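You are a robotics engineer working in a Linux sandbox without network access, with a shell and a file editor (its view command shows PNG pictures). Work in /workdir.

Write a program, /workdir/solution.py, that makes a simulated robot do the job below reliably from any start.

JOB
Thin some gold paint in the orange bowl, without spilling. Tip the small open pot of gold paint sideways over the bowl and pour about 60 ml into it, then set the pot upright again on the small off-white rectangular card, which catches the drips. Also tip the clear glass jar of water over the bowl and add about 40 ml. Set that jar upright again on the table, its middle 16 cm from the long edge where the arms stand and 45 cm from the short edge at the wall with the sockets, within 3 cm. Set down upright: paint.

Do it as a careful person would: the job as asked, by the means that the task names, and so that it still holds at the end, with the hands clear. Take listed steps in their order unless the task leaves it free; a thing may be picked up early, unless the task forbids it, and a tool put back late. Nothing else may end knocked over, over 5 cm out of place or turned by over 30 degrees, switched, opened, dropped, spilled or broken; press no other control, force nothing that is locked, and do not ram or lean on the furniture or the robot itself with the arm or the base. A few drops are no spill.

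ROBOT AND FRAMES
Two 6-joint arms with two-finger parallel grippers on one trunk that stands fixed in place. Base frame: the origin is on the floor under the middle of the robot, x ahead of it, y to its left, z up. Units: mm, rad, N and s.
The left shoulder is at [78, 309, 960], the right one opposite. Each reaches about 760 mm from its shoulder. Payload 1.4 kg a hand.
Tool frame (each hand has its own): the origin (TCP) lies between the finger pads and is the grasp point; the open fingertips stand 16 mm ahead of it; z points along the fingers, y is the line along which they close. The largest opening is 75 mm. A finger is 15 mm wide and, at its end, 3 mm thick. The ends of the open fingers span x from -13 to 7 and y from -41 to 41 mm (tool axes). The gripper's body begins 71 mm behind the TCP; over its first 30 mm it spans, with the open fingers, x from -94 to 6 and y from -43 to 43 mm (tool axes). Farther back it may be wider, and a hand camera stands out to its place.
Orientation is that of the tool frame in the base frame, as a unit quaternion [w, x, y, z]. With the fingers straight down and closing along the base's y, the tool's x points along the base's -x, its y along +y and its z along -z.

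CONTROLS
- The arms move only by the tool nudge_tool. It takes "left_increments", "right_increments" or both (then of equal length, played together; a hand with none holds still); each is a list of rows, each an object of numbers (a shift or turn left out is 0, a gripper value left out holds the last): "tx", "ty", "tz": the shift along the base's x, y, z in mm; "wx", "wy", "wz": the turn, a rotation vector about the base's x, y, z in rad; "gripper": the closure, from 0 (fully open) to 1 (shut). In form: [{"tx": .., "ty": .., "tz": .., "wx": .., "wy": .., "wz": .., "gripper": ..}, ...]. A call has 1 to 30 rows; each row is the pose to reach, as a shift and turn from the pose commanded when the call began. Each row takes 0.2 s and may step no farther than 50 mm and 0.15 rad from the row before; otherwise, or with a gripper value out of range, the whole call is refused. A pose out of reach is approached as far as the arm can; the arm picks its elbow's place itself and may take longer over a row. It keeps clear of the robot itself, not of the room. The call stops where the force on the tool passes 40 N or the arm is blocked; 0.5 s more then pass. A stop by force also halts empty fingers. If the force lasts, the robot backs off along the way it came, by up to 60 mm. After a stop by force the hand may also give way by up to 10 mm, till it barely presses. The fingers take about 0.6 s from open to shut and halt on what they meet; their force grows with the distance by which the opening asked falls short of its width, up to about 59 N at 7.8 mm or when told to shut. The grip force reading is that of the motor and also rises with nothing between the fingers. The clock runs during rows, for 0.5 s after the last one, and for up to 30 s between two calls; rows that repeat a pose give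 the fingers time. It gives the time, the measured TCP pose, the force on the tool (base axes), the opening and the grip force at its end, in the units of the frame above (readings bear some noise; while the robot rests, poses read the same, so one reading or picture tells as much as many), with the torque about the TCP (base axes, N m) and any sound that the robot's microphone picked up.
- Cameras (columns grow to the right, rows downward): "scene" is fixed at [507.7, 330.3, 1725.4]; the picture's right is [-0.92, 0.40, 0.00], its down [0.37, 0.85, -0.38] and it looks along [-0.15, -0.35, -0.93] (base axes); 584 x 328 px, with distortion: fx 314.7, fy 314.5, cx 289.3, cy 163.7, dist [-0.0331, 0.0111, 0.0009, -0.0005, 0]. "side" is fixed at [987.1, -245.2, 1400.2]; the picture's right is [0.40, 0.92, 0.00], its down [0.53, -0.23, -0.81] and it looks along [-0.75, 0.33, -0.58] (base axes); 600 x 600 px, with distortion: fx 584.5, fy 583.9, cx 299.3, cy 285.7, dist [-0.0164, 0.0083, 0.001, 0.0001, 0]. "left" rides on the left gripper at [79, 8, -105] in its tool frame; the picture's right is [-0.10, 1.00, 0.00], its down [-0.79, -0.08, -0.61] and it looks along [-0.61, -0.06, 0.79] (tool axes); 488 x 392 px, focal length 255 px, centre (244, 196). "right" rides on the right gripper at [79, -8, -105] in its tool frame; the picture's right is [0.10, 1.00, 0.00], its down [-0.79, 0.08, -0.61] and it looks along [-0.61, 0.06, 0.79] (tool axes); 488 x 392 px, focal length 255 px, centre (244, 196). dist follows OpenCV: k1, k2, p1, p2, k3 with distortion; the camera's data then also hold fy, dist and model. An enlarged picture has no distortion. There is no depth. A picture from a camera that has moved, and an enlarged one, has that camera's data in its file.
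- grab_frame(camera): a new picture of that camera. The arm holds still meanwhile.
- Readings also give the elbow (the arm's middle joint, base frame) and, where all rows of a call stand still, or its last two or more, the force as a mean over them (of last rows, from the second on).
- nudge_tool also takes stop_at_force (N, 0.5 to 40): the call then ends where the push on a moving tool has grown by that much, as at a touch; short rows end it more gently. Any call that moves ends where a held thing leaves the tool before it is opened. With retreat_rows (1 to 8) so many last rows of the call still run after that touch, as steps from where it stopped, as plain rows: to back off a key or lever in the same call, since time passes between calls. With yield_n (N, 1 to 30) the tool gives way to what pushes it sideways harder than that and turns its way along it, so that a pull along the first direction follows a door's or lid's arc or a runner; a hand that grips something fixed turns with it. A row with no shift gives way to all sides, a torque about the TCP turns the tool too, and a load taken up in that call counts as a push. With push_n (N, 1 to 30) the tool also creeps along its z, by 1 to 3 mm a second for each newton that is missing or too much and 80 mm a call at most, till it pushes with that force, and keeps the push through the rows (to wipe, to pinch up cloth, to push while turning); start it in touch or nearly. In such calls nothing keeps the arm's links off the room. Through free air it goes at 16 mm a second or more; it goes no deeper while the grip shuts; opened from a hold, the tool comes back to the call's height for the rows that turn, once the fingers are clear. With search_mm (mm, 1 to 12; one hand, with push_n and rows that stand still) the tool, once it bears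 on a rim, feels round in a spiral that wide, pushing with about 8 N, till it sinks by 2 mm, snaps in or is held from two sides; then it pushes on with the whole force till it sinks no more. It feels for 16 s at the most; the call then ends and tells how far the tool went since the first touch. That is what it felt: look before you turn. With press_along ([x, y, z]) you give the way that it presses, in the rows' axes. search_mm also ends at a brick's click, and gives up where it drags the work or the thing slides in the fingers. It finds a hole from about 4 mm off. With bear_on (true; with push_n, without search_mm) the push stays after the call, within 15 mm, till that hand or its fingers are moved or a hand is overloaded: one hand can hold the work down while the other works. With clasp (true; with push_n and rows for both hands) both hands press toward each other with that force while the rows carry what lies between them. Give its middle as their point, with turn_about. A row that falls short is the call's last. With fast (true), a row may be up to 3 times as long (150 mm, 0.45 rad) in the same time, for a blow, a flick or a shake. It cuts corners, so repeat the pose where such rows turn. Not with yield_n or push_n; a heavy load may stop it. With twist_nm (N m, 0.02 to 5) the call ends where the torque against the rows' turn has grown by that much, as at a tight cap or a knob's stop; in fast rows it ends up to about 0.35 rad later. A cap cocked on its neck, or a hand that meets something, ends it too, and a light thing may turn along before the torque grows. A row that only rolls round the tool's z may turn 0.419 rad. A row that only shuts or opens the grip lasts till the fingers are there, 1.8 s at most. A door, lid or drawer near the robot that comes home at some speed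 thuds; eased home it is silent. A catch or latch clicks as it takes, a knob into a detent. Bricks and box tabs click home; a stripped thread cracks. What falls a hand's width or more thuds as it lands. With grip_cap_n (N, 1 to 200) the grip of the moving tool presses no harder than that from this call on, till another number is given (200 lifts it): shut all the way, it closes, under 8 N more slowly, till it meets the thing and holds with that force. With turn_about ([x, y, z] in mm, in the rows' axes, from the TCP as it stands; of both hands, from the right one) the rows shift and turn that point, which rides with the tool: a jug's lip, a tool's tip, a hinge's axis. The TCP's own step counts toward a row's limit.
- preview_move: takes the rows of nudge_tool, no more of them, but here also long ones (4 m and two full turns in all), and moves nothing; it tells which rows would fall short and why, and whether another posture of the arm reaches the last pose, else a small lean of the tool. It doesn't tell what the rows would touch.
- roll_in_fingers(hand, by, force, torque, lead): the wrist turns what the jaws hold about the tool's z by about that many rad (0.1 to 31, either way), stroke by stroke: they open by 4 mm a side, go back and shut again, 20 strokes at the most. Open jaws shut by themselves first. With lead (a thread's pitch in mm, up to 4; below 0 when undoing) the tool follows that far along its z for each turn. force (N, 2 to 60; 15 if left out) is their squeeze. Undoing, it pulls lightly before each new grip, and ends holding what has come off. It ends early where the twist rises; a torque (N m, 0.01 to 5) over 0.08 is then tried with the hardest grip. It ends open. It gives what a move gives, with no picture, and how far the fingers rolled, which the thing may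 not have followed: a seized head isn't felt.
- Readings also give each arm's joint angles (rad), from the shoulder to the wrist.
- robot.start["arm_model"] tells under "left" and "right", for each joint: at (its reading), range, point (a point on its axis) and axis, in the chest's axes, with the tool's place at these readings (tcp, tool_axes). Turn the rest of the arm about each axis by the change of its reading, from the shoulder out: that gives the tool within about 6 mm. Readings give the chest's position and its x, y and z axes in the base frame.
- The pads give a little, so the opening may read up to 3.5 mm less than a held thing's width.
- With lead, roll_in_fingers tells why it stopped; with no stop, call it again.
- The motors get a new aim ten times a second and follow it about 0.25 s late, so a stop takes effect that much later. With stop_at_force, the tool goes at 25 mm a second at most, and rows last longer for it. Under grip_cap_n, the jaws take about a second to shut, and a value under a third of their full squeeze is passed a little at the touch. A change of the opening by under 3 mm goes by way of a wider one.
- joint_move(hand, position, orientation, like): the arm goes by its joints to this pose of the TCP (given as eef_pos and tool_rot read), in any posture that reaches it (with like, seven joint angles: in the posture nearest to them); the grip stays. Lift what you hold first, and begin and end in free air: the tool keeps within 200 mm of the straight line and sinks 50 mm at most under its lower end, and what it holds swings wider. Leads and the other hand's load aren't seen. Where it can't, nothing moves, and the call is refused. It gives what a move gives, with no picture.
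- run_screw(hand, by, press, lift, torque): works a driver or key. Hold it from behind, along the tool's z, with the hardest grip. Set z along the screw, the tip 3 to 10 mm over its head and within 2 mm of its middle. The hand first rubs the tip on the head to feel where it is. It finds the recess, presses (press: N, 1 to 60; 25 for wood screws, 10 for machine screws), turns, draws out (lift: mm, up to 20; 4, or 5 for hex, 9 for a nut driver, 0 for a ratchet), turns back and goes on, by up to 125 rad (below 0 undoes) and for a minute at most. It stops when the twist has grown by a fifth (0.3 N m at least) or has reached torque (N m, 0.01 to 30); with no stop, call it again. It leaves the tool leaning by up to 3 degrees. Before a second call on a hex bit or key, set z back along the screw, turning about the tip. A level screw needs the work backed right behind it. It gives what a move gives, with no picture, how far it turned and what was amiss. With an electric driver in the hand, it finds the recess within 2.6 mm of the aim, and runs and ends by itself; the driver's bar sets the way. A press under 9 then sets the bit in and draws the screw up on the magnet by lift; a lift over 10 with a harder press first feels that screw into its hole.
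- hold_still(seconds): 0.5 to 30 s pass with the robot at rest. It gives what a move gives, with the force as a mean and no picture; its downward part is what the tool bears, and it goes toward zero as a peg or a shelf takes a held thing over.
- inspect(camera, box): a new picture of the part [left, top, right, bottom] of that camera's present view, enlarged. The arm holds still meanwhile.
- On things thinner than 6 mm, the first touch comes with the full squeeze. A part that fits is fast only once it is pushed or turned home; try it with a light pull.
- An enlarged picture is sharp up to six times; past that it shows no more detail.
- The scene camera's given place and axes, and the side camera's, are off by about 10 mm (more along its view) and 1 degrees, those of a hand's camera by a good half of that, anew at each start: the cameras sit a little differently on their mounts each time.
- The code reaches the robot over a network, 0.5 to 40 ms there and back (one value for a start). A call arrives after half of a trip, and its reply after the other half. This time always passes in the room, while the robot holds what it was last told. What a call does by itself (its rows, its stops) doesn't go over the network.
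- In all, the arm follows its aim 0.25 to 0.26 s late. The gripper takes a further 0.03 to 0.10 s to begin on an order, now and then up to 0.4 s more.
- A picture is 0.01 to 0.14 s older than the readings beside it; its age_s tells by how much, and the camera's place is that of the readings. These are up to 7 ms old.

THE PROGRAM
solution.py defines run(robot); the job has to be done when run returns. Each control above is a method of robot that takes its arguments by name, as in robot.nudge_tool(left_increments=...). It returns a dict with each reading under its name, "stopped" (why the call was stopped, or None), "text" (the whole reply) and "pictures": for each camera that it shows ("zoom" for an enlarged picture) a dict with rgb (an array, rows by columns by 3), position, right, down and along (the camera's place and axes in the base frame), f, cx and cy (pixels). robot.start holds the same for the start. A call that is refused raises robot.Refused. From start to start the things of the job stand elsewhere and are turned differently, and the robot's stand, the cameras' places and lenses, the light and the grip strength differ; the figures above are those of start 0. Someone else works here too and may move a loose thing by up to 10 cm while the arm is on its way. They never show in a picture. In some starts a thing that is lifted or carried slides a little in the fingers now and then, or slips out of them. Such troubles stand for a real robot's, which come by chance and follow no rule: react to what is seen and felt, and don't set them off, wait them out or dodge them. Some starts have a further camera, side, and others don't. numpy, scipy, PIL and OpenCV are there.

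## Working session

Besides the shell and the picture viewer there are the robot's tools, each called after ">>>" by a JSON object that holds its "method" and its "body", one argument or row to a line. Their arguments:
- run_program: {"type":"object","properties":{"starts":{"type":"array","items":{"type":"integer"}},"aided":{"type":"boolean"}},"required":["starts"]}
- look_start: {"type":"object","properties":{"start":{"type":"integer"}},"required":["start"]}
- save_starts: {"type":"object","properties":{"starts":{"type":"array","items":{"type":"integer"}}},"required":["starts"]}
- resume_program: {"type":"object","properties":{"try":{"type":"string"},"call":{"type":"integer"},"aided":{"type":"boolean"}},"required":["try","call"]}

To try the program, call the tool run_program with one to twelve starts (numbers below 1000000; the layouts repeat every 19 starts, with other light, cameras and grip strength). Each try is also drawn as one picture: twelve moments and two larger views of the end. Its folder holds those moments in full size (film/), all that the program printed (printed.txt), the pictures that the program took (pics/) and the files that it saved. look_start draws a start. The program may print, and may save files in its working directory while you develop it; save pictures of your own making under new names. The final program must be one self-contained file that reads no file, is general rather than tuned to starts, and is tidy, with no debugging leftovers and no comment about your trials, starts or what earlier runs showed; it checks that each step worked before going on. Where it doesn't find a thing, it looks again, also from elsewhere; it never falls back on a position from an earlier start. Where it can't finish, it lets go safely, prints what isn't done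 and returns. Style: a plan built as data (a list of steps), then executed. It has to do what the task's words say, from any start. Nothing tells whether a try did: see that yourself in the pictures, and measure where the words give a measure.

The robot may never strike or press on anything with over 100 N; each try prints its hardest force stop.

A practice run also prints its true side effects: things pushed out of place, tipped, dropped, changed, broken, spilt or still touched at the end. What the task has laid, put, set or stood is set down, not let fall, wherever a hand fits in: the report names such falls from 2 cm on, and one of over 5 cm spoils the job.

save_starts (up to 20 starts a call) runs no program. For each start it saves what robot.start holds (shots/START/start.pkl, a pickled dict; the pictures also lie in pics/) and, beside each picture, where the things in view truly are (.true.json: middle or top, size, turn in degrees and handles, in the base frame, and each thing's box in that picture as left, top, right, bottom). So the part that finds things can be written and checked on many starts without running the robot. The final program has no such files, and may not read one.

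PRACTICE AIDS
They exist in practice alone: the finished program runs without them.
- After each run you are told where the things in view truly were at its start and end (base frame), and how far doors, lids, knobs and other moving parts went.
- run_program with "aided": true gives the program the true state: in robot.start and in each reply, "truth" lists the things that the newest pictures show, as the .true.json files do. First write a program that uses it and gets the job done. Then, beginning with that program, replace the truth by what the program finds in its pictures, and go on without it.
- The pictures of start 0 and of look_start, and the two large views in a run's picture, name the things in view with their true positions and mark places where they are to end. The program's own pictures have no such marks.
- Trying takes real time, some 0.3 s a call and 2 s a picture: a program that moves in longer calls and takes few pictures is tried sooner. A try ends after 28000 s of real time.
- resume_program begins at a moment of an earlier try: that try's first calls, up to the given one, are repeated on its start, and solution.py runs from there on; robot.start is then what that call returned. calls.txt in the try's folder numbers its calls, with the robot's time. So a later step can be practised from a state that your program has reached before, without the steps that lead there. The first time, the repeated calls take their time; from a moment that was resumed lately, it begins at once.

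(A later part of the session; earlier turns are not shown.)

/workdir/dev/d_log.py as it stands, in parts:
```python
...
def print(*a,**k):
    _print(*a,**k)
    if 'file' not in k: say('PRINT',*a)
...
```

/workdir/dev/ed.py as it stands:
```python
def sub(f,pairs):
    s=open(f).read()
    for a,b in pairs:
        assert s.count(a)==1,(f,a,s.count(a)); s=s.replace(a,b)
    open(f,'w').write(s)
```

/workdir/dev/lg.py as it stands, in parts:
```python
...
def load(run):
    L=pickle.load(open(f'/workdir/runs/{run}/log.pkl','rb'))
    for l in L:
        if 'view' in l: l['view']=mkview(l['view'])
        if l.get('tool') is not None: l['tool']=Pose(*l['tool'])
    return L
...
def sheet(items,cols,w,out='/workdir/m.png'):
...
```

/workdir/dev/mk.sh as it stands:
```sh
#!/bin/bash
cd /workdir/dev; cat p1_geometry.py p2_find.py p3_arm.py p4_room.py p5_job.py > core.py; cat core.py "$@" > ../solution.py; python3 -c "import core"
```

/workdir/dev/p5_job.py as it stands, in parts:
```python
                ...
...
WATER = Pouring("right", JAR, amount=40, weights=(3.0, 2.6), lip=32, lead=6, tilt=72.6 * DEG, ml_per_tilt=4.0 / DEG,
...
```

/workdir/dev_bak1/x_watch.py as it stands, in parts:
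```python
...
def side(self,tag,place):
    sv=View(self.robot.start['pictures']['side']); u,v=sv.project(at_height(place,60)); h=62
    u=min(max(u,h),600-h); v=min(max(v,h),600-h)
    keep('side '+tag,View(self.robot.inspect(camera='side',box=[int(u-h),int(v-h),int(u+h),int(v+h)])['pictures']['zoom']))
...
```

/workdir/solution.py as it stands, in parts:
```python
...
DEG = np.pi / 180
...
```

>>> {"method": "resume_program", "body": {
  "try": "025_start44",
  "call": 92
}}

```text
start 44: the program ran to its end; ended at 285 s after 45 calls; force stops 0; side effects: rinse jar tipped; rinse jar is still touched; picture: runs/039_start44/film.png
truly, at the start (base frame, mm): poster paint jar middle [517.0, 79.0, 793.0], turned 90.0 degrees; bead bowl middle [487.0, -78.0, 775.0], turned 52.0 degrees; cardboard gift tag middle [467.0, 225.0, 751.0], turned -46.0 degrees; rinsing jar middle [358.0, -275.0, 795.0], turned 144.0 degrees; craft table front top [395.0, 70.0, 750.0], turned -90.0 degrees; lid middle [330.0, 220.0, 757.0], turned -90.0 degrees; plain cardboard petal middle [604.0, 575.0, 751.0], turned -76.0 degrees; glue gun stand middle [643.0, -143.0, 766.0], turned to -0.0 degrees (shut 0.0, open 135.0)
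truly, at the end (base frame, mm): poster paint jar middle [466.0, 225.0, 795.0], turned 114.0 degrees; bead bowl middle [487.0, -78.0, 775.0], turned 52.0 degrees; cardboard gift tag middle [467.0, 225.0, 751.0], turned -46.0 degrees; rinsing jar middle [443.0, -55.0, 880.0], turned 96.0 degrees; craft table front top [395.0, 70.0, 750.0], turned -90.0 degrees; glue gun stand middle [643.0, -143.0, 766.0], turned to -0.0 degrees (shut 0.0, open 135.0); glue gun switch middle [675.0, -228.0, 839.0], slid to -0.0 (shut 0.0, open 9.0); glue gun middle [681.0, -204.0, 778.0], turned 124.0 degrees; glue gun trigger middle [689.0, -217.0, 794.0], turned to -0.0 degrees (shut 0.0, open 16.0); lid middle [330.0, 220.0, 757.0], turned -90.0 degrees; narrow mirror petal middle [777.0, -38.0, 757.0], turned -90.0 degrees; scalloped mirror petal middle [784.0, 15.0, 761.0], turned -90.0 degrees; cardboard disc middle [795.0, 26.0, 753.0], turned -90.0 degrees; crushed mirror petal middle [774.0, 94.0, 769.0], turned -90.0 degrees; narrow mirror petal middle [756.0, 140.0, 757.0], turned -90.0 degrees; gridded backing paper middle [804.0, 54.0, 752.0]
truly, parts that move: glue gun stand turns from 0 (shut) to 135 (open) degrees: -0 at the start, -0 to -0 on the way, -0 at the end; glue gun switch slides from 0 (shut) to 9 (open) mm: -0 at the start, -0 to -0 on the way, -0 at the end; glue gun trigger turns from 0 (shut) to 16 (open) degrees: -0 at the start, -0 to -0 on the way, -0 at the end
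before 137.7
got 72.3 back 1.8
expected 38.6 gauge 41.5
got 71.5 back 1.8
expected 44.6 gauge 47.3
got 73.5 back 1.7
expected 52.7 gauge 57.2
```

```bash
cd /workdir/dev; python3 - <<'E'
import glob,cv2,json,numpy as np
from lg import sheet
d=glob.glob('../runs/039*')[0]
it=[]
for f in sorted(glob.glob(d+'/pics/*side.png')):
    p=json.load(open(f[:-3]+'json')); p=p.get('camera',p) if isinstance(p.get('camera'),dict) else p
    it.append((f[-12:],cv2.imread(f)[...,::-1].copy()))
print(len(it),list(p))
F=sorted(glob.glob(d+'/pics/*right.png')); it.append(('end',cv2.imread(F[-1])[...,::-1].copy()))
sheet(it,4,500)
E
```

```text
3 ['position', 'right', 'down', 'along', 'f', 'cx', 'cy', 'fy', 'dist', 'model', 'age_s']
```

View /workdir/m.png

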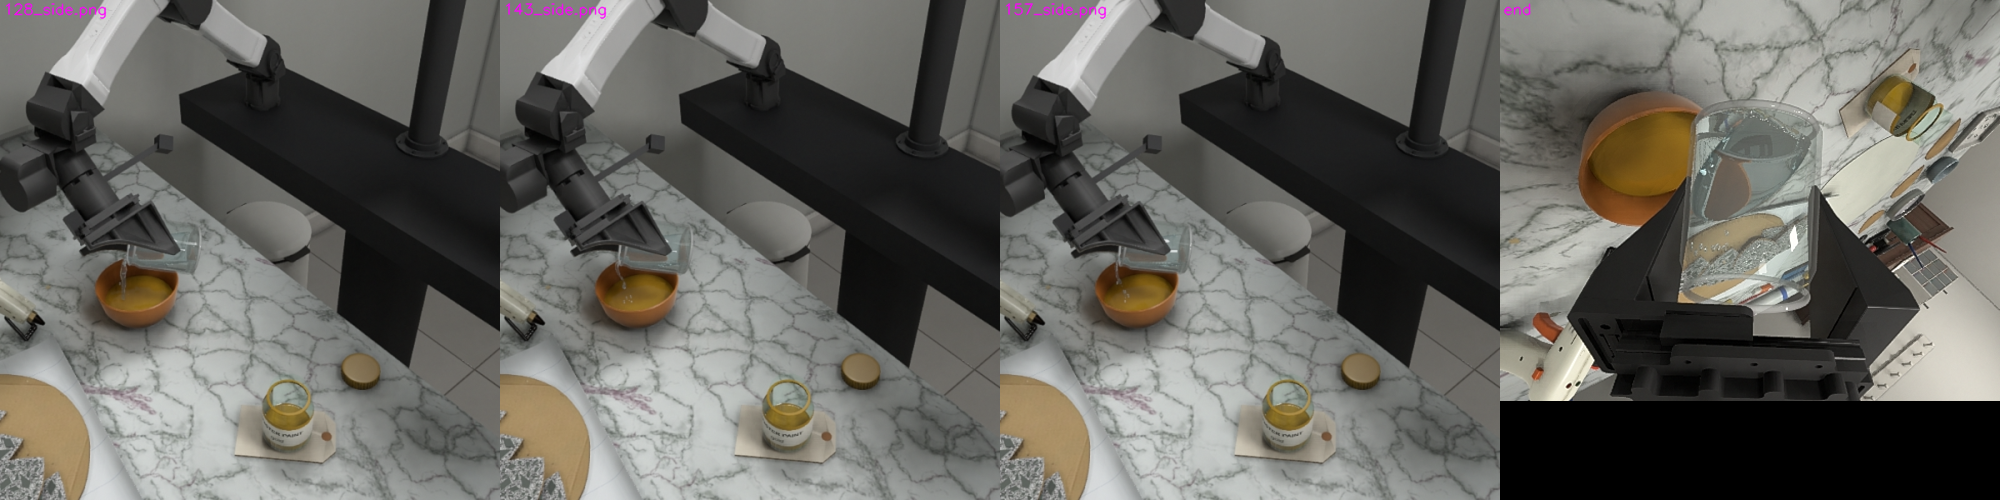

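```bash
cd /workdir/dev; python3 - <<'E'
from ed import sub
sub('p5_job.py',[('lead=6, tilt=72.6 * DEG','lead=10, tilt=73.0 * DEG')])
E
./mk.sh; diff ../dev_bak2/final_v1.py ../solution.py; awk 'length>120' ../solution.py; python3 -m pyflakes ../solution.py 2>&1 | head
```

```text
1019c1019,1020
<     hold: float         # s at the full tilt
---
>     hold: float         # s at the full tilt; none for a thin liquid, whose waning stream would run down the wall
>     again: float        # ml that a second pour to the same tilt lets out
1021a1023,1031
>     def let_out(self, tilt):
>         """The millilitres to be expected if this tilt is reached."""
>         return self.amount + (tilt - self.tilt) * self.ml_per_tilt
> 
>     def topped_up(self, total):
>         """The further pour that brings the amount to this total."""
>         return self._replace(amount=total, tilt=self.tilt + (total - self.again - self.amount) / self.ml_per_tilt,
>                              lead=self.lead + TOP_UP_LEAD)
> 
1025c1035
< TOP_UP_LEAD = 27.0
---
> TOP_UP_LEAD = 12.0
1042c1052
<         self.reached = {}           # by vessel: the farthest tilt so far
---
>         self.expected = {}          # by vessel: the ml that its tilts so far should have let out
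1146,1147c1156,1157
<     def tip(self, arm, pouring, stance, start, end, rate, weight=None, rise=0.0):
<         """Take the held vessel from one tilt to another, with its lip over the bowl."""
---
>     def tip(self, arm, pouring, stance, start, end, rate, weight=None):
>         """Take the held vessel gently from one tilt to another, with its lip over the bowl."""
1149,1150c1159,1165
<         rows = zip(start + (end - start) * eased(count), np.linspace(0, rise, count + 1)[1:])
<         arm.follow([self.room.tipped(arm, pouring, stance, tilt).shifted(lift * UP) for tilt, lift in rows], weight)
---
>         tilts = start + (end - start) * eased(count)
>         arm.follow([self.room.tipped(arm, pouring, stance, tilt) for tilt in tilts], weight)
> 
>     def cut_flow(self, arm, pouring, stance, start):
>         """Tip the held vessel briskly back from a tilt, lifting it."""
>         rows = np.linspace((start, 0), (LOOK_TILT, 25), 1 + round((start - LOOK_TILT) / (5.5 * DEG)))[1:]
>         arm.follow([self.room.tipped(arm, pouring, stance, tilt).shifted(lift * UP) for tilt, lift in rows])
1188,1190c1203,1206
<         arm.wait(pouring.hold)
<         farthest, self.reached[pouring.vessel] = arm.pose, arm.held.tilt
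<         self.tip(arm, pouring, stance, asked, LOOK_TILT, 23 * DEG, rise=25)
---
>         if pouring.hold:
>             arm.wait(pouring.hold)
>         farthest, self.expected[pouring.vessel] = arm.pose, pouring.let_out(arm.held.tilt)
>         self.cut_flow(arm, pouring, stance, asked)
1282c1298
<         arm.bear(pouring.weights[vessel in self.reached])
---
>         arm.bear(pouring.weights[vessel in self.expected])
1287,1288c1303,1304
<         """The pour that is still due, or None. A top-up goes by the mean of what the level and the tilt so far tell."""
<         if pouring.vessel not in self.reached:
---
>         """The pour that is still due, or None. A top-up goes by the mean of what the level and the tilts tell."""
>         if pouring.vessel not in self.expected:
1290,1296c1306,1308
<         reached = self.reached[pouring.vessel]
<         by_level = min(pouring.amount - poured, pouring.amount / 2)
<         by_tilt = (pouring.tilt - reached) * pouring.ml_per_tilt
<         missing = (by_level + by_tilt) / 2
<         if missing > pouring.amount / 8:
<             return pouring._replace(tilt=reached + missing / pouring.ml_per_tilt, lead=TOP_UP_LEAD)
<         return None
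---
>         expected = self.expected[pouring.vessel]
>         missing = pouring.amount - (max(poured, pouring.amount / 2) + expected) / 2
>         return pouring.topped_up(expected + missing) if missing > pouring.amount / 8 else None
1312c1324
<             self.reached[vessel] = (farthest @ arm.load.pose).tilt
---
>             self.expected[vessel] = due.let_out((farthest @ arm.load.pose).tilt)
1378,1380c1390,1392
<                 rate=8 * DEG, hold=5, gauge=Job.gauge_bowl)
< WATER = Pouring("right", JAR, amount=40, weights=(3.0, 2.6), lip=32, lead=18, tilt=69.1 * DEG, ml_per_tilt=4.5 / DEG,
<                 rate=16 * DEG, hold=2, gauge=Job.gauge_jar)
---
>                 rate=8 * DEG, hold=5, again=0, gauge=Job.gauge_bowl)
> WATER = Pouring("right", JAR, amount=40, weights=(3.0, 2.6), lip=32, lead=10, tilt=73.0 * DEG, ml_per_tilt=4.0 / DEG,
>                 rate=24 * DEG, hold=0, again=9, gauge=Job.gauge_jar)
python3.13: No module named pyflakes
```

>>> {"method": "run_program", "body": {
  "starts": [165,166,167,168,169,170,171,172,173,174]
}}

```text
start 165: the program ran to its end; ended at 282 s after 139 calls; force stops 0; side effects: none; picture: runs/040_start165/film.png
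truly, at the start (base frame, mm): poster paint jar middle [393.0, 129.0, 793.0], turned 62.0 degrees; bead bowl middle [421.0, -65.0, 775.0], turned 15.0 degrees; cardboard gift tag middle [527.0, 241.0, 751.0], turned 175.0 degrees; rinsing jar middle [356.0, -243.0, 795.0], turned 65.0 degrees; craft table front top [445.0, 70.0, 750.0], turned -90.0 degrees; lid middle [380.0, 220.0, 757.0], turned -90.0 degrees
truly, at the end (base frame, mm): poster paint jar middle [530.0, 241.0, 795.0], turned 100.0 degrees; bead bowl middle [421.0, -65.0, 775.0], turned 15.0 degrees; cardboard gift tag middle [527.0, 241.0, 751.0], turned 175.0 degrees; rinsing jar middle [481.0, -236.0, 795.0], turned 31.0 degrees; craft table front top [445.0, 70.0, 750.0], turned -90.0 degrees; lid middle [380.0, 220.0, 757.0], turned -90.0 degrees; socket switch middle [652.0, -658.0, 920.0], turned to 0.0 degrees (shut 0.0, open 16.0)
truly, parts that move: socket switch turns from 0 (shut) to 16 (open) degrees: 0 at the start, 0 to 0 on the way, 0 at the end; glue gun trigger turns from 0 (shut) to 16 (open) degrees: -0 at the start, -0 to -0 on the way, -0 at the end; glue gun stand turns from 0 (shut) to 135 (open) degrees: -0 at the start, -0 to -0 on the way, -0 at the end; glue gun switch slides from 0 (shut) to 9 (open) mm: -0 at the start, -0 to -0 on the way, -0 at the end
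The level shows about 72 ml poured from the paint pot.
The level shows about 46 ml poured from the water jar.
Done.

start 166: the program ran to its end; ended at 262 s after 141 calls; force stops 0; side effects: none; picture: runs/040_start166/film.png
truly, at the start (base frame, mm): poster paint jar middle [428.0, 214.0, 793.0], turned -33.0 degrees; bead bowl middle [441.0, 29.0, 775.0], turned -14.0 degrees; cardboard gift tag middle [474.0, 327.0, 751.0], turned 62.0 degrees; rinsing jar middle [322.0, -144.0, 795.0], turned 113.0 degrees; craft table front top [395.0, 120.0, 750.0], turned -90.0 degrees; lid middle [330.0, 270.0, 757.0], turned -90.0 degrees
truly, at the end (base frame, mm): poster paint jar middle [471.0, 324.0, 795.0], turned -11.0 degrees; bead bowl middle [441.0, 29.0, 775.0], turned -14.0 degrees; cardboard gift tag middle [474.0, 327.0, 751.0], turned 62.0 degrees; rinsing jar middle [435.0, -184.0, 795.0], turned 76.0 degrees; craft table front top [395.0, 120.0, 750.0], turned -90.0 degrees; lid middle [330.0, 270.0, 757.0], turned -90.0 degrees; socket switch middle [602.0, -608.0, 920.0], turned to 0.0 degrees (shut 0.0, open 16.0); glue gun plug middle [690.0, -607.0, 920.0], turned 180.0 degrees
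truly, parts that move: socket switch turns from 0 (shut) to 16 (open) degrees: 0 at the start, 0 to 0 on the way, 0 at the end; glue gun trigger turns from 0 (shut) to 16 (open) degrees: -0 at the start, -0 to -0 on the way, -0 at the end; glue gun stand turns from 0 (shut) to 135 (open) degrees: -0 at the start, -0 to -0 on the way, -0 at the end; glue gun switch slides from 0 (shut) to 9 (open) mm: -0 at the start, -0 to -0 on the way, -0 at the end
Trouble in the step 'pick up the paint pot': the left arm stopped short: stopped in row 8 (left hand): the held thing left the tool; the commanded pose is now the measured one.
The level shows about 62 ml poured from the paint pot.
The level shows about 40 ml poured from the water jar.
Done.

start 167: the program ran to its end; ended at 221 s after 111 calls; force stops 0; side effects: none; picture: runs/040_start167/film.png
truly, at the start (base frame, mm): poster paint jar middle [512.0, 52.0, 793.0], turned -5.0 degrees; bead bowl middle [512.0, -87.0, 775.0], turned -69.0 degrees; cardboard gift tag middle [472.0, 263.0, 751.0], turned 0.0 degrees; rinsing jar middle [410.0, -266.0, 795.0], turned 162.0 degrees; craft table front top [445.0, 20.0, 750.0], turned -90.0 degrees; lid middle [380.0, 170.0, 757.0], turned -90.0 degrees; glue gun stand middle [693.0, -193.0, 766.0], turned to -0.0 degrees (shut 0.0, open 135.0)
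truly, at the end (base frame, mm): poster paint jar middle [472.0, 262.0, 795.0], turned 38.0 degrees; bead bowl middle [512.0, -87.0, 775.0], turned -69.0 degrees; cardboard gift tag middle [472.0, 263.0, 751.0], turned 0.0 degrees; rinsing jar middle [481.0, -280.0, 795.0], turned 135.0 degrees; craft table front top [445.0, 20.0, 750.0], turned -90.0 degrees; lid middle [380.0, 170.0, 757.0], turned -90.0 degrees
truly, parts that move: glue gun stand turns from 0 (shut) to 135 (open) degrees: -0 at the start, -0 to -0 on the way, -0 at the end; glue gun trigger turns from 0 (shut) to 16 (open) degrees: -0 at the start, -0 to -0 on the way, -0 at the end; socket switch turns from 0 (shut) to 16 (open) degrees: 0 at the start, 0 to 0 on the way, 0 at the end; glue gun switch slides from 0 (shut) to 9 (open) mm: -0 at the start, -0 to -0 on the way, -0 at the end
The level shows about 57 ml poured from the paint pot.
The level shows about 44 ml poured from the water jar.
Done.

start 168: the program ran to its end; ended at 220 s after 110 calls; force stops 0; side effects: none; picture: runs/040_start168/film.png
truly, at the start (base frame, mm): poster paint jar middle [470.0, 69.0, 793.0], turned 108.0 degrees; bead bowl middle [570.0, -58.0, 775.0], turned 173.0 degrees; cardboard gift tag middle [522.0, 189.0, 751.0], turned -105.0 degrees; rinsing jar middle [388.0, -305.0, 795.0], turned -10.0 degrees; craft table front top [445.0, 70.0, 750.0], turned -90.0 degrees; lid middle [380.0, 220.0, 757.0], turned -90.0 degrees
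truly, at the end (base frame, mm): poster paint jar middle [523.0, 189.0, 795.0], turned 122.0 degrees; bead bowl middle [570.0, -58.0, 775.0], turned 173.0 degrees; cardboard gift tag middle [522.0, 189.0, 751.0], turned -105.0 degrees; rinsing jar middle [480.0, -234.0, 795.0], turned 35.0 degrees; craft table front top [445.0, 70.0, 750.0], turned -90.0 degrees; lid middle [380.0, 220.0, 757.0], turned -90.0 degrees; socket switch middle [652.0, -658.0, 920.0], turned to 0.0 degrees (shut 0.0, open 16.0)
truly, parts that move: socket switch turns from 0 (shut) to 16 (open) degrees: 0 at the start, 0 to 0 on the way, 0 at the end; glue gun switch slides from 0 (shut) to 9 (open) mm: -0 at the start, -0 to -0 on the way, -0 at the end; glue gun trigger turns from 0 (shut) to 16 (open) degrees: -0 at the start, -0 to -0 on the way, -0 at the end; glue gun stand turns from 0 (shut) to 135 (open) degrees: -0 at the start, -0 to -0 on the way, -0 at the end
Trouble in the step 'pour 60 ml of paint into the bowl': the left arm cannot reach a pose.
The level shows about 66 ml poured from the paint pot.
The level shows about 46 ml poured from the water jar.
Done.

start 169: the program ran to its end; ended at 211 s after 110 calls; force stops 0; side effects: none; picture: runs/040_start169/film.png
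truly, at the start (base frame, mm): poster paint jar middle [523.0, 133.0, 793.0], turned 50.0 degrees; bead bowl middle [460.0, -16.0, 775.0], turned 170.0 degrees; cardboard gift tag middle [478.0, 254.0, 751.0], turned 84.0 degrees; rinsing jar middle [405.0, -254.0, 795.0], turned 122.0 degrees; craft table front top [445.0, 70.0, 750.0], turned -90.0 degrees; lid middle [380.0, 220.0, 757.0], turned -90.0 degrees
truly, at the end (base frame, mm): poster paint jar middle [479.0, 253.0, 795.0], turned 72.0 degrees; bead bowl middle [460.0, -16.0, 775.0], turned 170.0 degrees; cardboard gift tag middle [478.0, 254.0, 751.0], turned 83.0 degrees; rinsing jar middle [480.0, -238.0, 795.0], turned 99.0 degrees; craft table front top [445.0, 70.0, 750.0], turned -90.0 degrees; lid middle [380.0, 220.0, 757.0], turned -90.0 degrees; socket switch middle [652.0, -658.0, 920.0], turned to 0.0 degrees (shut 0.0, open 16.0)
truly, parts that move: socket switch turns from 0 (shut) to 16 (open) degrees: 0 at the start, 0 to 0 on the way, 0 at the end; glue gun trigger turns from 0 (shut) to 16 (open) degrees: -0 at the start, -0 to -0 on the way, -0 at the end; glue gun stand turns from 0 (shut) to 135 (open) degrees: -0 at the start, -0 to -0 on the way, -0 at the end; glue gun switch slides from 0 (shut) to 9 (open) mm: -0 at the start, -0 to -0 on the way, -0 at the end
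The level shows about 54 ml poured from the paint pot.
The level shows about 44 ml poured from the water jar.
Done.

start 170: the program ran to its end; ended at 224 s after 111 calls; force stops 0; side effects: none; picture: runs/040_start170/film.png
truly, at the start (base frame, mm): poster paint jar middle [456.0, 44.0, 793.0], turned 132.0 degrees; bead bowl middle [604.0, -28.0, 775.0], turned -73.0 degrees; cardboard gift tag middle [555.0, 307.0, 751.0], turned 92.0 degrees; rinsing jar middle [404.0, -247.0, 795.0], turned 121.0 degrees; craft table front top [495.0, 70.0, 750.0], turned -90.0 degrees; lid middle [430.0, 220.0, 757.0], turned -90.0 degrees
truly, at the end (base frame, mm): poster paint jar middle [555.0, 306.0, 795.0], turned 167.0 degrees; bead bowl middle [604.0, -28.0, 775.0], turned -73.0 degrees; cardboard gift tag middle [555.0, 307.0, 751.0], turned 92.0 degrees; rinsing jar middle [527.0, -234.0, 795.0], turned 87.0 degrees; craft table front top [495.0, 70.0, 750.0], turned -90.0 degrees; lid middle [430.0, 220.0, 757.0], turned -90.0 degrees
truly, parts that move: socket switch turns from 0 (shut) to 16 (open) degrees: 0 at the start, 0 to 0 on the way, 0 at the end; glue gun trigger turns from 0 (shut) to 16 (open) degrees: -0 at the start, -0 to -0 on the way, -0 at the end; glue gun stand turns from 0 (shut) to 135 (open) degrees: -0 at the start, -0 to -0 on the way, -0 at the end; glue gun switch slides from 0 (shut) to 9 (open) mm: -0 at the start, -0 to -0 on the way, -0 at the end
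The level shows about 62 ml poured from the paint pot.
The level shows about 48 ml poured from the water jar.
Done.

start 171: the program ran to its end; ended at 242 s after 125 calls; force stops 0; side effects: none; picture: runs/040_start171/film.png
truly, at the start (base frame, mm): poster paint jar middle [506.0, 75.0, 793.0], turned 27.0 degrees; bead bowl middle [372.0, -78.0, 775.0], turned 0.0 degrees; cardboard gift tag middle [535.0, 270.0, 751.0], turned -113.0 degrees; rinsing jar middle [373.0, -270.0, 795.0], turned -104.0 degrees; craft table front top [445.0, 20.0, 750.0], turned -90.0 degrees; lid middle [380.0, 170.0, 757.0], turned -90.0 degrees
truly, at the end (base frame, mm): poster paint jar middle [535.0, 270.0, 795.0], turned 50.0 degrees; bead bowl middle [372.0, -78.0, 775.0], turned 0.0 degrees; cardboard gift tag middle [535.0, 270.0, 751.0], turned -113.0 degrees; rinsing jar middle [482.0, -275.0, 795.0], turned -145.0 degrees; craft table front top [445.0, 20.0, 750.0], turned -90.0 degrees; lid middle [380.0, 170.0, 757.0], turned -90.0 degrees
truly, parts that move: glue gun trigger turns from 0 (shut) to 16 (open) degrees: -0 at the start, -0 to -0 on the way, -0 at the end; glue gun stand turns from 0 (shut) to 135 (open) degrees: -0 at the start, -0 to -0 on the way, -0 at the end; socket switch turns from 0 (shut) to 16 (open) degrees: 0 at the start, 0 to 0 on the way, 0 at the end; glue gun switch slides from 0 (shut) to 9 (open) mm: -0 at the start, -0 to -0 on the way, -0 at the end
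The level shows about 64 ml poured from the paint pot.
The level shows about 46 ml poured from the water jar.
Done.

start 172: the program ran to its end; ended at 253 s after 130 calls; force stops 0; side effects: none; picture: runs/040_start172/film.png
truly, at the start (base frame, mm): poster paint jar middle [568.0, 73.0, 793.0], turned 158.0 degrees; bead bowl middle [535.0, -65.0, 775.0], turned 96.0 degrees; cardboard gift tag middle [574.0, 214.0, 751.0], turned 110.0 degrees; rinsing jar middle [410.0, -217.0, 795.0], turned 32.0 degrees; craft table front top [495.0, 70.0, 750.0], turned -90.0 degrees; lid middle [430.0, 220.0, 757.0], turned -90.0 degrees
truly, at the end (base frame, mm): poster paint jar middle [574.0, 212.0, 795.0], turned -172.0 degrees; bead bowl middle [535.0, -65.0, 775.0], turned 96.0 degrees; cardboard gift tag middle [574.0, 214.0, 751.0], turned 110.0 degrees; rinsing jar middle [531.0, -226.0, 795.0], turned 18.0 degrees; craft table front top [495.0, 70.0, 750.0], turned -90.0 degrees; lid middle [430.0, 220.0, 757.0], turned -90.0 degrees
truly, parts that move: socket switch turns from 0 (shut) to 16 (open) degrees: 0 at the start, 0 to 0 on the way, 0 at the end; glue gun trigger turns from 0 (shut) to 16 (open) degrees: -0 at the start, -0 to -0 on the way, -0 at the end; glue gun stand turns from 0 (shut) to 135 (open) degrees: -0 at the start, -0 to -0 on the way, -0 at the end; glue gun switch slides from 0 (shut) to 9 (open) mm: -0 at the start, -0 to -0 on the way, -0 at the end
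The level shows about 57 ml poured from the paint pot.
Trouble in the step 'pick up the water jar': the right arm stopped short: stopped in row 8 (right hand): the held thing left the tool; the commanded pose is now the measured one.
The level shows about 43 ml poured from the water jar.
Done.

start 173: the program ran to its end; ended at 245 s after 129 calls; force stops 0; side effects: none; picture: runs/040_start173/film.png
truly, at the start (base frame, mm): poster paint jar middle [446.0, 144.0, 793.0], turned 173.0 degrees; bead bowl middle [396.0, -10.0, 775.0], turned -107.0 degrees; cardboard gift tag middle [401.0, 359.0, 751.0], turned 43.0 degrees; rinsing jar middle [309.0, -177.0, 795.0], turned 24.0 degrees; craft table front top [395.0, 70.0, 750.0], turned -90.0 degrees; lid middle [330.0, 220.0, 757.0], turned -90.0 degrees; glue gun stand middle [643.0, -143.0, 766.0], turned to -0.0 degrees (shut 0.0, open 135.0); loaded glue stick middle [703.0, -237.0, 868.0], turned 124.0 degrees; glue gun middle [681.0, -204.0, 778.0], turned 124.0 degrees; glue gun trigger middle [689.0, -217.0, 794.0], turned to -0.0 degrees (shut 0.0, open 16.0)
truly, at the end (base frame, mm): poster paint jar middle [404.0, 361.0, 795.0], turned -140.0 degrees; bead bowl middle [396.0, -10.0, 775.0], turned -107.0 degrees; cardboard gift tag middle [401.0, 359.0, 751.0], turned 43.0 degrees; rinsing jar middle [431.0, -236.0, 795.0], turned -27.0 degrees; craft table front top [395.0, 70.0, 750.0], turned -90.0 degrees; socket switch middle [602.0, -658.0, 920.0], turned to 0.0 degrees (shut 0.0, open 16.0); lid middle [330.0, 220.0, 757.0], turned -90.0 degrees
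truly, parts that move: glue gun stand turns from 0 (shut) to 135 (open) degrees: -0 at the start, -0 to -0 on the way, -0 at the end; glue gun trigger turns from 0 (shut) to 16 (open) degrees: -0 at the start, -0 to -0 on the way, -0 at the end; socket switch turns from 0 (shut) to 16 (open) degrees: 0 at the start, 0 to 0 on the way, 0 at the end; glue gun switch slides from 0 (shut) to 9 (open) mm: -0 at the start, -0 to -0 on the way, -0 at the end
Trouble in the step 'pick up the paint pot': the left arm stopped short: stopped in row 8 (left hand): the held thing left the tool; the commanded pose is now the measured one.
The level shows about 62 ml poured from the paint pot.
The level shows about 39 ml poured from the water jar.
Done.

start 174: the program ran to its end; ended at 224 s after 111 calls; force stops 0; side effects: none; picture: runs/040_start174/film.png
truly, at the start (base frame, mm): poster paint jar middle [504.0, 88.0, 793.0], turned 29.0 degrees; bead bowl middle [514.0, -149.0, 775.0], turned 27.0 degrees; cardboard gift tag middle [543.0, 256.0, 751.0], turned 110.0 degrees; rinsing jar middle [382.0, -245.0, 795.0], turned -88.0 degrees; craft table front top [445.0, 20.0, 750.0], turned -90.0 degrees; lid middle [380.0, 170.0, 757.0], turned -90.0 degrees
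truly, at the end (base frame, mm): poster paint jar middle [545.0, 254.0, 795.0], turned 48.0 degrees; bead bowl middle [514.0, -149.0, 775.0], turned 27.0 degrees; cardboard gift tag middle [543.0, 256.0, 751.0], turned 110.0 degrees; rinsing jar middle [482.0, -277.0, 795.0], turned -102.0 degrees; craft table front top [445.0, 20.0, 750.0], turned -90.0 degrees
truly, parts that move: socket switch turns from 0 (shut) to 16 (open) degrees: 0 at the start, 0 to 0 on the way, 0 at the end; glue gun trigger turns from 0 (shut) to 16 (open) degrees: -0 at the start, -0 to -0 on the way, -0 at the end; glue gun stand turns from 0 (shut) to 135 (open) degrees: -0 at the start, -0 to -0 on the way, -0 at the end; glue gun switch slides from 0 (shut) to 9 (open) mm: -0 at the start, -0 to -0 on the way, -0 at the end
The level shows about 53 ml poured from the paint pot.
The level shows about 46 ml poured from the water jar.
Done.
```

```bash
cd /workdir/runs; for s in 168 165; do echo == $s; sed -n 34,90p 040_start$s/calls.txt | awk '{printf "%s:%s:%s  ",$1,$2,substr($4,1,5)}'; echo; done; echo; sed -n 34,66p 040_start174/calls.txt | awk '{printf "%s:%s:%s  ",$1,$2,substr($4,1,5)}'; echo; ls 040_start168/pics | grep png | tr '\n' ' '; echo; ls 040_start165/pics | grep png | tr '\n' ' '; cat ../dev/t_pl2.py
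```

```text
== 168
34:67.7:nudge  35:69.9:nudge  36:69.9:grab_  37:71.1:inspe  38:73.2:nudge  39:73.3:grab_  40:74.4:inspe  41:80.2:nudge  42:83.6:nudge  43:83.7:grab_  44:84.7:inspe  45:86.9:nudge  46:91.5:nudge  47:97.1:hold_  48:98.1:hold_  49:103.0:nudge  50:104.0:hold_  51:107.6:nudge  52:107.6:grab_  53:109.0:inspe  54:112.8:nudge  55:112.8:grab_  56:114.2:inspe  57:117.2:nudge  58:117.2:grab_  59:118.2:inspe  60:120.0:nudge  61:121.6:nudge  62:122.9:nudge  63:124.3:nudge  64:127.1:nudge  65:129.9:nudge  66:129.9:grab_  67:137.4:nudge  68:142.9:nudge  69:142.9:grab_  70:149.1:nudge  71:149.1:grab_  72:153.7:nudge  73:153.7:grab_  74:156.9:nudge  75:156.9:grab_  76:159.7:nudge  77:159.8:grab_  78:162.7:nudge  79:164.0:nudge  80:164.1:grab_  81:165.0:inspe  82:166.4:nudge  83:168.6:nudge  84:168.6:grab_  85:169.6:inspe  86:169.7:grab_  87:170.8:inspe  88:177.0:nudge  89:180.4:nudge  90:180.4:grab_  
== 165
34:76.6:nudge  35:78.8:nudge  36:78.8:grab_  37:79.8:inspe  38:81.7:nudge  39:81.7:grab_  40:82.7:inspe  41:85.0:nudge  42:88.3:nudge  43:88.4:grab_  44:89.5:inspe  45:91.3:nudge  46:95.9:nudge  47:101.5:hold_  48:103.6:nudge  49:106.1:hold_  50:109.1:nudge  51:112.6:hold_  52:115.3:nudge  53:115.3:grab_  54:116.4:inspe  55:119.3:nudge  56:122.7:nudge  57:122.7:grab_  58:123.8:inspe  59:125.7:nudge  60:130.1:nudge  61:135.7:hold_  62:137.6:nudge  63:140.1:hold_  64:143.1:nudge  65:146.6:hold_  66:149.7:nudge  67:149.7:grab_  68:150.8:inspe  69:153.3:nudge  70:156.7:nudge  71:156.7:grab_  72:157.9:inspe  73:159.9:nudge  74:164.3:nudge  75:169.8:hold_  76:171.8:nudge  77:174.3:hold_  78:177.3:nudge  79:180.8:hold_  80:183.9:nudge  81:183.9:grab_  82:184.8:inspe  83:187.8:nudge  84:187.8:grab_  85:188.9:inspe  86:191.8:nudge  87:191.8:grab_  88:192.8:inspe  89:194.6:nudge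  90:196.2:nudge  

34:78.5:nudge  35:80.7:nudge  36:80.7:grab_  37:81.8:inspe  38:84.2:nudge  39:84.2:grab_  40:85.3:inspe  41:89.2:nudge  42:92.6:nudge  43:92.7:grab_  44:93.6:inspe  45:95.4:nudge  46:100.0:nudge  47:105.5:hold_  48:107.7:nudge  49:110.2:hold_  50:113.2:nudge  51:116.8:hold_  52:120.7:nudge  53:120.7:grab_  54:121.8:inspe  55:125.6:nudge  56:125.7:grab_  57:126.6:inspe  58:129.5:nudge  59:129.6:grab_  60:130.6:inspe  61:132.4:nudge  62:134.2:nudge  63:135.7:nudge  64:137.1:nudge  65:139.8:nudge  66:143.5:nudge  
000_left.png 000_right.png 000_scene.png 000_side.png 004_scene.png 005_zoom.png 006_zoom.png 007_zoom.png 008_zoom.png 009_zoom.png 010_zoom.png 011_zoom.png 012_zoom.png 013_zoom.png 014_right.png 017_right.png 020_right.png 025_left.png 027_left.png 030_left.png 033_left.png 035_left.png 039_left.png 040_zoom.png 044_left.png 045_zoom.png 047_left.png 048_zoom.png 052_left.png 053_zoom.png 064_left.png 065_zoom.png 068_left.png 069_zoom.png 072_left.png 073_zoom.png 081_left.png 085_right.png 088_right.png 090_right.png 092_right.png 095_right.png 098_right.png 099_zoom.png 103_right.png 104_zoom.png 105_right.png 106_zoom.png 110_right.png 111_zoom.png 119_right.png 120_zoom.png 122_right.png 123_zoom.png 132_right.png 
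000_left.png 000_right.png 000_scene.png 000_side.png 004_scene.png 005_zoom.png 006_zoom.png 007_zoom.png 008_zoom.png 009_zoom.png 010_zoom.png 011_zoom.png 012_zoom.png 013_zoom.png 014_right.png 017_right.png 020_right.png 025_left.png 028_left.png 030_left.png 033_left.png 035_left.png 039_left.png 040_zoom.png 044_left.png 045_zoom.png 047_left.png 048_zoom.png 052_left.png 053_zoom.png 066_left.png 067_zoom.png 071_left.png 072_zoom.png 084_left.png 085_zoom.png 089_left.png 090_zoom.png 101_left.png 102_zoom.png 104_left.png 105_zoom.png 108_left.png 109_zoom.png 117_left.png 121_right.png 123_right.png 125_right.png 127_right.png 130_right.png 133_right.png 134_zoom.png 137_right.png 138_zoom.png 139_right.png 140_zoom.png 144_right.png 145_zoom.png 153_right.png 154_zoom.png 156_right.png 157_zoom.png 165_right.png from lg import *
import sys,glob,re
items=[]
for f in sorted(sum([glob.glob(f'../runs/{a}_*') for a in sys.argv[1:]],[])):
    run=f.split('/')[-1]; L=load(run)
    J=[i for i,l in enumerate(L) if l['side']=='left' and l['load'] and l['tag']!='rim' and ('gauge' in l['tag'])]
    if len(J)<2: continue
    i=J[-1]; l=L[i]; v=l['view']; r=L[i+1]; h0=Pose(*r['load'][1]); h=slide(r['view'],POT.hoop,h0,h0.inverse().p); held=l['tool']@h
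    px=v.project(held.apply(22*UP)).astype(int); x0,y0=px-(70,60); k=2.2
    im=cv2.resize(v.rgb[y0:y0+120,x0:x0+140],None,fx=k,fy=k,interpolation=cv2.INTER_CUBIC)
    im=(255*(im/np.percentile(im,90)).clip(0,1)**0.8).astype(np.uint8)
    dots(im,(v.project(held.apply(24*UP)+26.5*unit_circle(20))-(x0,y0)+0.5)*k-0.5,(255,0,0),20)
    e=bearing(v.pose.p-held.p)
    dots(im,(v.project(held.apply(4.7*UP)+26.5*np.array([heading(e+t*DEG) for t in (-60,-30,0,30,60)]))-(x0,y0)+0.5)*k-0.5,(0,0,255),20)
    c=bowl_content(v,fit(v,BOWL.parts,Pose(*l['places']['bowl']),on_table(BOWL),6).pose)
    items.append((f'{run[2:3]} {run[9:]} {c:.0f}',im))
sheet(items,6,308)
```

```bash
cd /workdir/dev; python3 - <<'E'
import glob,cv2
from lg import sheet
it=[]
for n in ('047_left','066_left','084_left','101_left','048_zoom','067_zoom','085_zoom','102_zoom'):
    it.append((n,cv2.imread(f'../runs/040_start165/pics/{n}.png')[...,::-1].copy()))
for r,n in (('174','047'),):
    pass
sheet(it,4,488)
E
```

```text
(no output)
```

View /workdir/m.png

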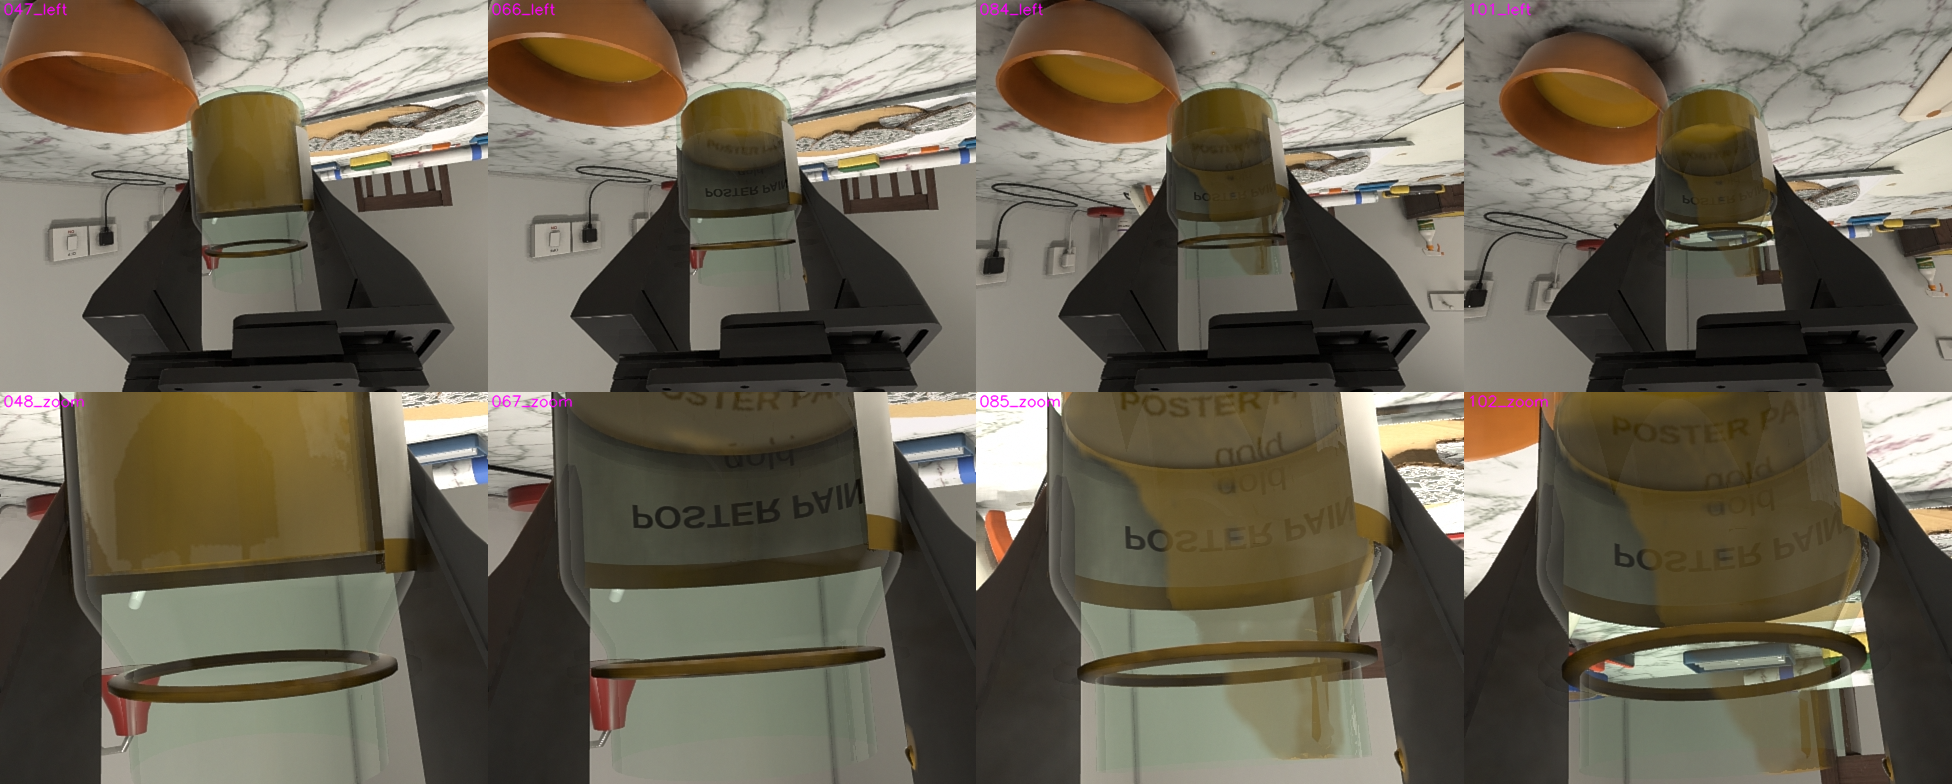

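```bash
cd /workdir/dev; cat t_app.py | head -40; sed -n 1,135p p2_find.py
```

```text
from lg import *
import sys,glob,re
items=[]
for f in sorted(sum([glob.glob(f'../runs/{a}_*') for a in sys.argv[1:]],[])):
    run=f.split('/')[-1]; L=load(run)
    J=[i for i,l in enumerate(L) if l['side']=='right' and l['load'] and l['tag']!='rim' and 'gauge' in l['tag']]
    if len(J)<2 or run=='018_start46': continue
    w=[]
    for i in (J[0],J[-1]):
        l=L[i]; r=L[i+1]; h0=Pose(*r['load'][1]); h=slide(r['view'],JAR.hoop,h0,h0.inverse().p); w.append(jar_content(l['view'],l['tool']@h))
    P=[l for l in L if l['side']=='left' and l['load'] and l['tag']!='rim' and 'gauge' in l['tag']][-1]
    c=bowl_content(P['view'],fit(P['view'],BOWL.parts,Pose(*P['places']['bowl']),on_table(BOWL),6).pose)
    C=[l for l in L[J[-1]:] if l['tag']!='rim' and l['tag']!='top' and 'bowl' in l['places']]
    def vis(l): return l['view'].sees(l['view'].project(l['places']['bowl'][0]+22*UP+40*unit_circle(12))).mean()+0.001*l['view'].pose.p[2]
    l=max(C,key=vis); v=l['view']; px=v.project(l['places']['bowl'][0]+30*UP).astype(int); x0,y0=np.clip(px-(75,55),0,(488-150,392-110))
    items.append((w[0]-w[1],f'{run[2:3]}/{run[9:]} p{c:.0f} w{w[0]-w[1]:.0f}',v.rgb[y0:y0+110,x0:x0+150].copy()))
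items.sort(key=lambda t:t[0])
sheet([t[1:] for t in items],6,260)


# ---------------------------------------------------------------- finding things

class Ring(NamedTuple):
    """A level circle on a thing: an edge, or a stripe of half width band. Only its near arc may show."""
    height: float
    radius: float
    band: float = 0.0
    arc: float = np.pi

    def lines(self, eye):
        angles = bearing(eye) + np.linspace(-self.arc, self.arc, int(13 * self.arc))
        return [np.c_[self.radius * np.cos(angles), self.radius * np.sin(angles), np.full(len(angles), self.height)]]


class Wall(NamedTuple):
    """An upright round wall, which shows as two straight lines."""
    low: float
    high: float
    radius: float
    band: float = 0.0

    def lines(self, eye):
        half = np.arccos(self.radius / max(np.hypot(*eye[:2]), self.radius))
        heights = np.linspace(self.low, self.high, 11)[:, None] * UP
        return [self.radius * heading(bearing(eye) + side * half) + heights for side in (-1, 1)]


class Sheet(NamedTuple):
    """A level rectangle."""
    height: float
    length: float
    width: float
    band: float = 0.0

    def lines(self, eye):
        reach = [self.length / 2, self.width / 2, self.height]
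        corners = np.array([[1, 1, 1], [-1, 1, 1], [-1, -1, 1], [1, -1, 1]]) * reach
        return [np.linspace(a, b, 17)[2:-2] for a, b in zip(corners, np.roll(corners, 1, 0))]


class Hoop(NamedTuple):
    """The thin, round ring near a vessel's top, and the contrast that its edges have in an enlarged picture."""
    height: float
    radius: float
    tube: float
    contrast: float


class Thing(NamedTuple):
    """The size and looks of a thing: its outline, the score that proves it, and the colour inside one of its fills."""
    name: str
    radius: float
    height: float
    parts: tuple
    proof: float
    colour: tuple
    colour_spread: tuple
    fills: tuple
    yaws: tuple = (0.0,)
    hoop: Hoop = None

    def hull(self, margin=0.0):
        rim = (self.radius + margin) * unit_circle(12)
        return np.vstack([rim + height * UP for height in (-margin, self.height / 2, self.height + margin)])


BOWL = Thing("bowl", 59.5, 51, (Ring(51, 58.3),), 0.7, (0.50, 0.60), (0.12, 0.25), (Ring(51, 58.3),))
POT = Thing("paint pot", 30, 86, (Ring(70, 23.3, 1.5), Ring(2.5, 26.3, arc=1.3), Wall(8, 45, 28.2)), 0.46,
            (0.25, 1.05), (0.09, 0.25), (Ring(50, 26.5), Ring(26, 26.5)), hoop=Hoop(70, 23.5, 1.15, 0.135))
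JAR = Thing("water jar", 36, 90, (Ring(89, 31.7, 2.2), Ring(0.5, 33, arc=1.3), Ring(2, 31.5, 2.2, arc=1.3),
                                  Wall(30, 70, 35), Wall(6, 28, 32.6)), 0.32,
            (-0.06, 0.0), (0.03, 0.035), (Ring(41.6, 32.5), Ring(29, 32.5)), hoop=Hoop(89, 31.5, 1.7, 0.012))
CARD = Thing("card", 70, 3, (Sheet(3, 120, 72),), 0.6, (0.05, 0.07), (0.018, 0.03), (Sheet(3, 120, 72),),
             tuple(np.arange(12) * 15 * DEG))
THINGS = (BOWL, POT, JAR, CARD)
BOWL_DEPTHS, BOWL_RADII, BOWL_VOLUMES = (5, 18, 51), (38.5, 44.1, 56), (0, 60, 320)
JAR_BORE = 32.5


class Sighting(NamedTuple):
    """A thing's pose, and how well a picture bears it out."""
    pose: Pose
    score: float


def likeness(view, thing):
    """How near each pixel is to the thing's colour, 0 to 1, with the table taken as grey."""
    shade = blur(np.log(view.rgb + 12.0), 1.0)
    chroma = shade[..., :2] - shade[..., 1:]
    light = np.where(view.free, view.rgb.min(-1), 0)
    chroma -= np.median(chroma[light >= np.percentile(light[view.free], 65)], 0)
    return np.exp(-0.5 * (((chroma - thing.colour) / thing.colour_spread) ** 2).sum(-1)).astype(np.float32)


def outline(parts, pose, eye):
    """The short pieces of line that the parts show to the eye: their middles, spans and bands."""
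    pieces = []
    for part in parts:
        for line in part.lines(pose.inverse().apply(eye)):
            line = pose.apply(line)
            pieces.append(np.c_[(line[1:] + line[:-1]) / 2, line[1:] - line[:-1], np.full(len(line) - 1, part.band)])
    pieces = np.vstack(pieces)
    return pieces[:, :3], pieces[:, 3:6], pieces[:, 6]


def outline_scores(view, parts, pose, offsets, softness):
    """How well the picture shows the parts, up to 1, for each offset from the pose. Both its directions must agree."""
    middles, spans, bands = outline(parts, pose, view.pose.p)
    scale = view.f / np.linalg.norm(middles - view.pose.p, axis=-1)
    shade = blur(np.log(view.rgb + 12.0), max(0.6, 0.7 * softness * scale.mean()))
    along = view.project(middles + spans / 2) - view.project(middles - spans / 2)
    lengths = np.linalg.norm(along, axis=-1) + 1e-6
    shares = along ** 2 / lengths[:, None]
    along *= (np.maximum(1.0, scale * np.maximum(1.6 * bands, softness)) / lengths)[:, None]
    across = along[:, ::-1] * [1, -1]
    turns = Rotation.from_rotvec(offsets[:, 3:]).as_matrix()
    pivot = middles.mean(0)
    pixels = view.project((middles - pivot) @ turns.transpose(0, 2, 1) + pivot + offsets[:, None, :3])
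    middle, left, right, ahead, behind = (sample(shade, pixels + step) for step in (0, across, -across, along, -along))
    edge, slope, stripe, bump = ((change ** 2).sum(-1) for change in (
        left - right, ahead - behind, 2 * middle - left - right, 2 * middle - ahead - behind))
    wanted, other = np.where(bands > 0, stripe, edge), np.where(bands > 0, bump + 0.3 * edge, slope)
    shown = view.sees(pixels)
    scores = (shown * (wanted - other) / (wanted + other + 0.03 ** 2)) @ shares
    return np.sort(scores / np.maximum(shown @ shares, 0.45 * shares.sum(0)), 1) @ [0.75, 0.25]


def fit(view, parts, pose, freedoms, reach):
    """The pose that best explains the picture, within reach along the freedoms; in doubt, the nearer one."""
    best = np.zeros(len(freedoms))
    for step, count in ((1.5, int(reach / 1.5)), (0.6, 3), (0.2, 3)):
        grid = best + step * np.mgrid[(slice(-count, count + 1),) * len(freedoms)].reshape(len(freedoms), -1).T
        scores = outline_scores(view, parts, pose, grid @ freedoms, max(0.7 * step, 0.5))
```

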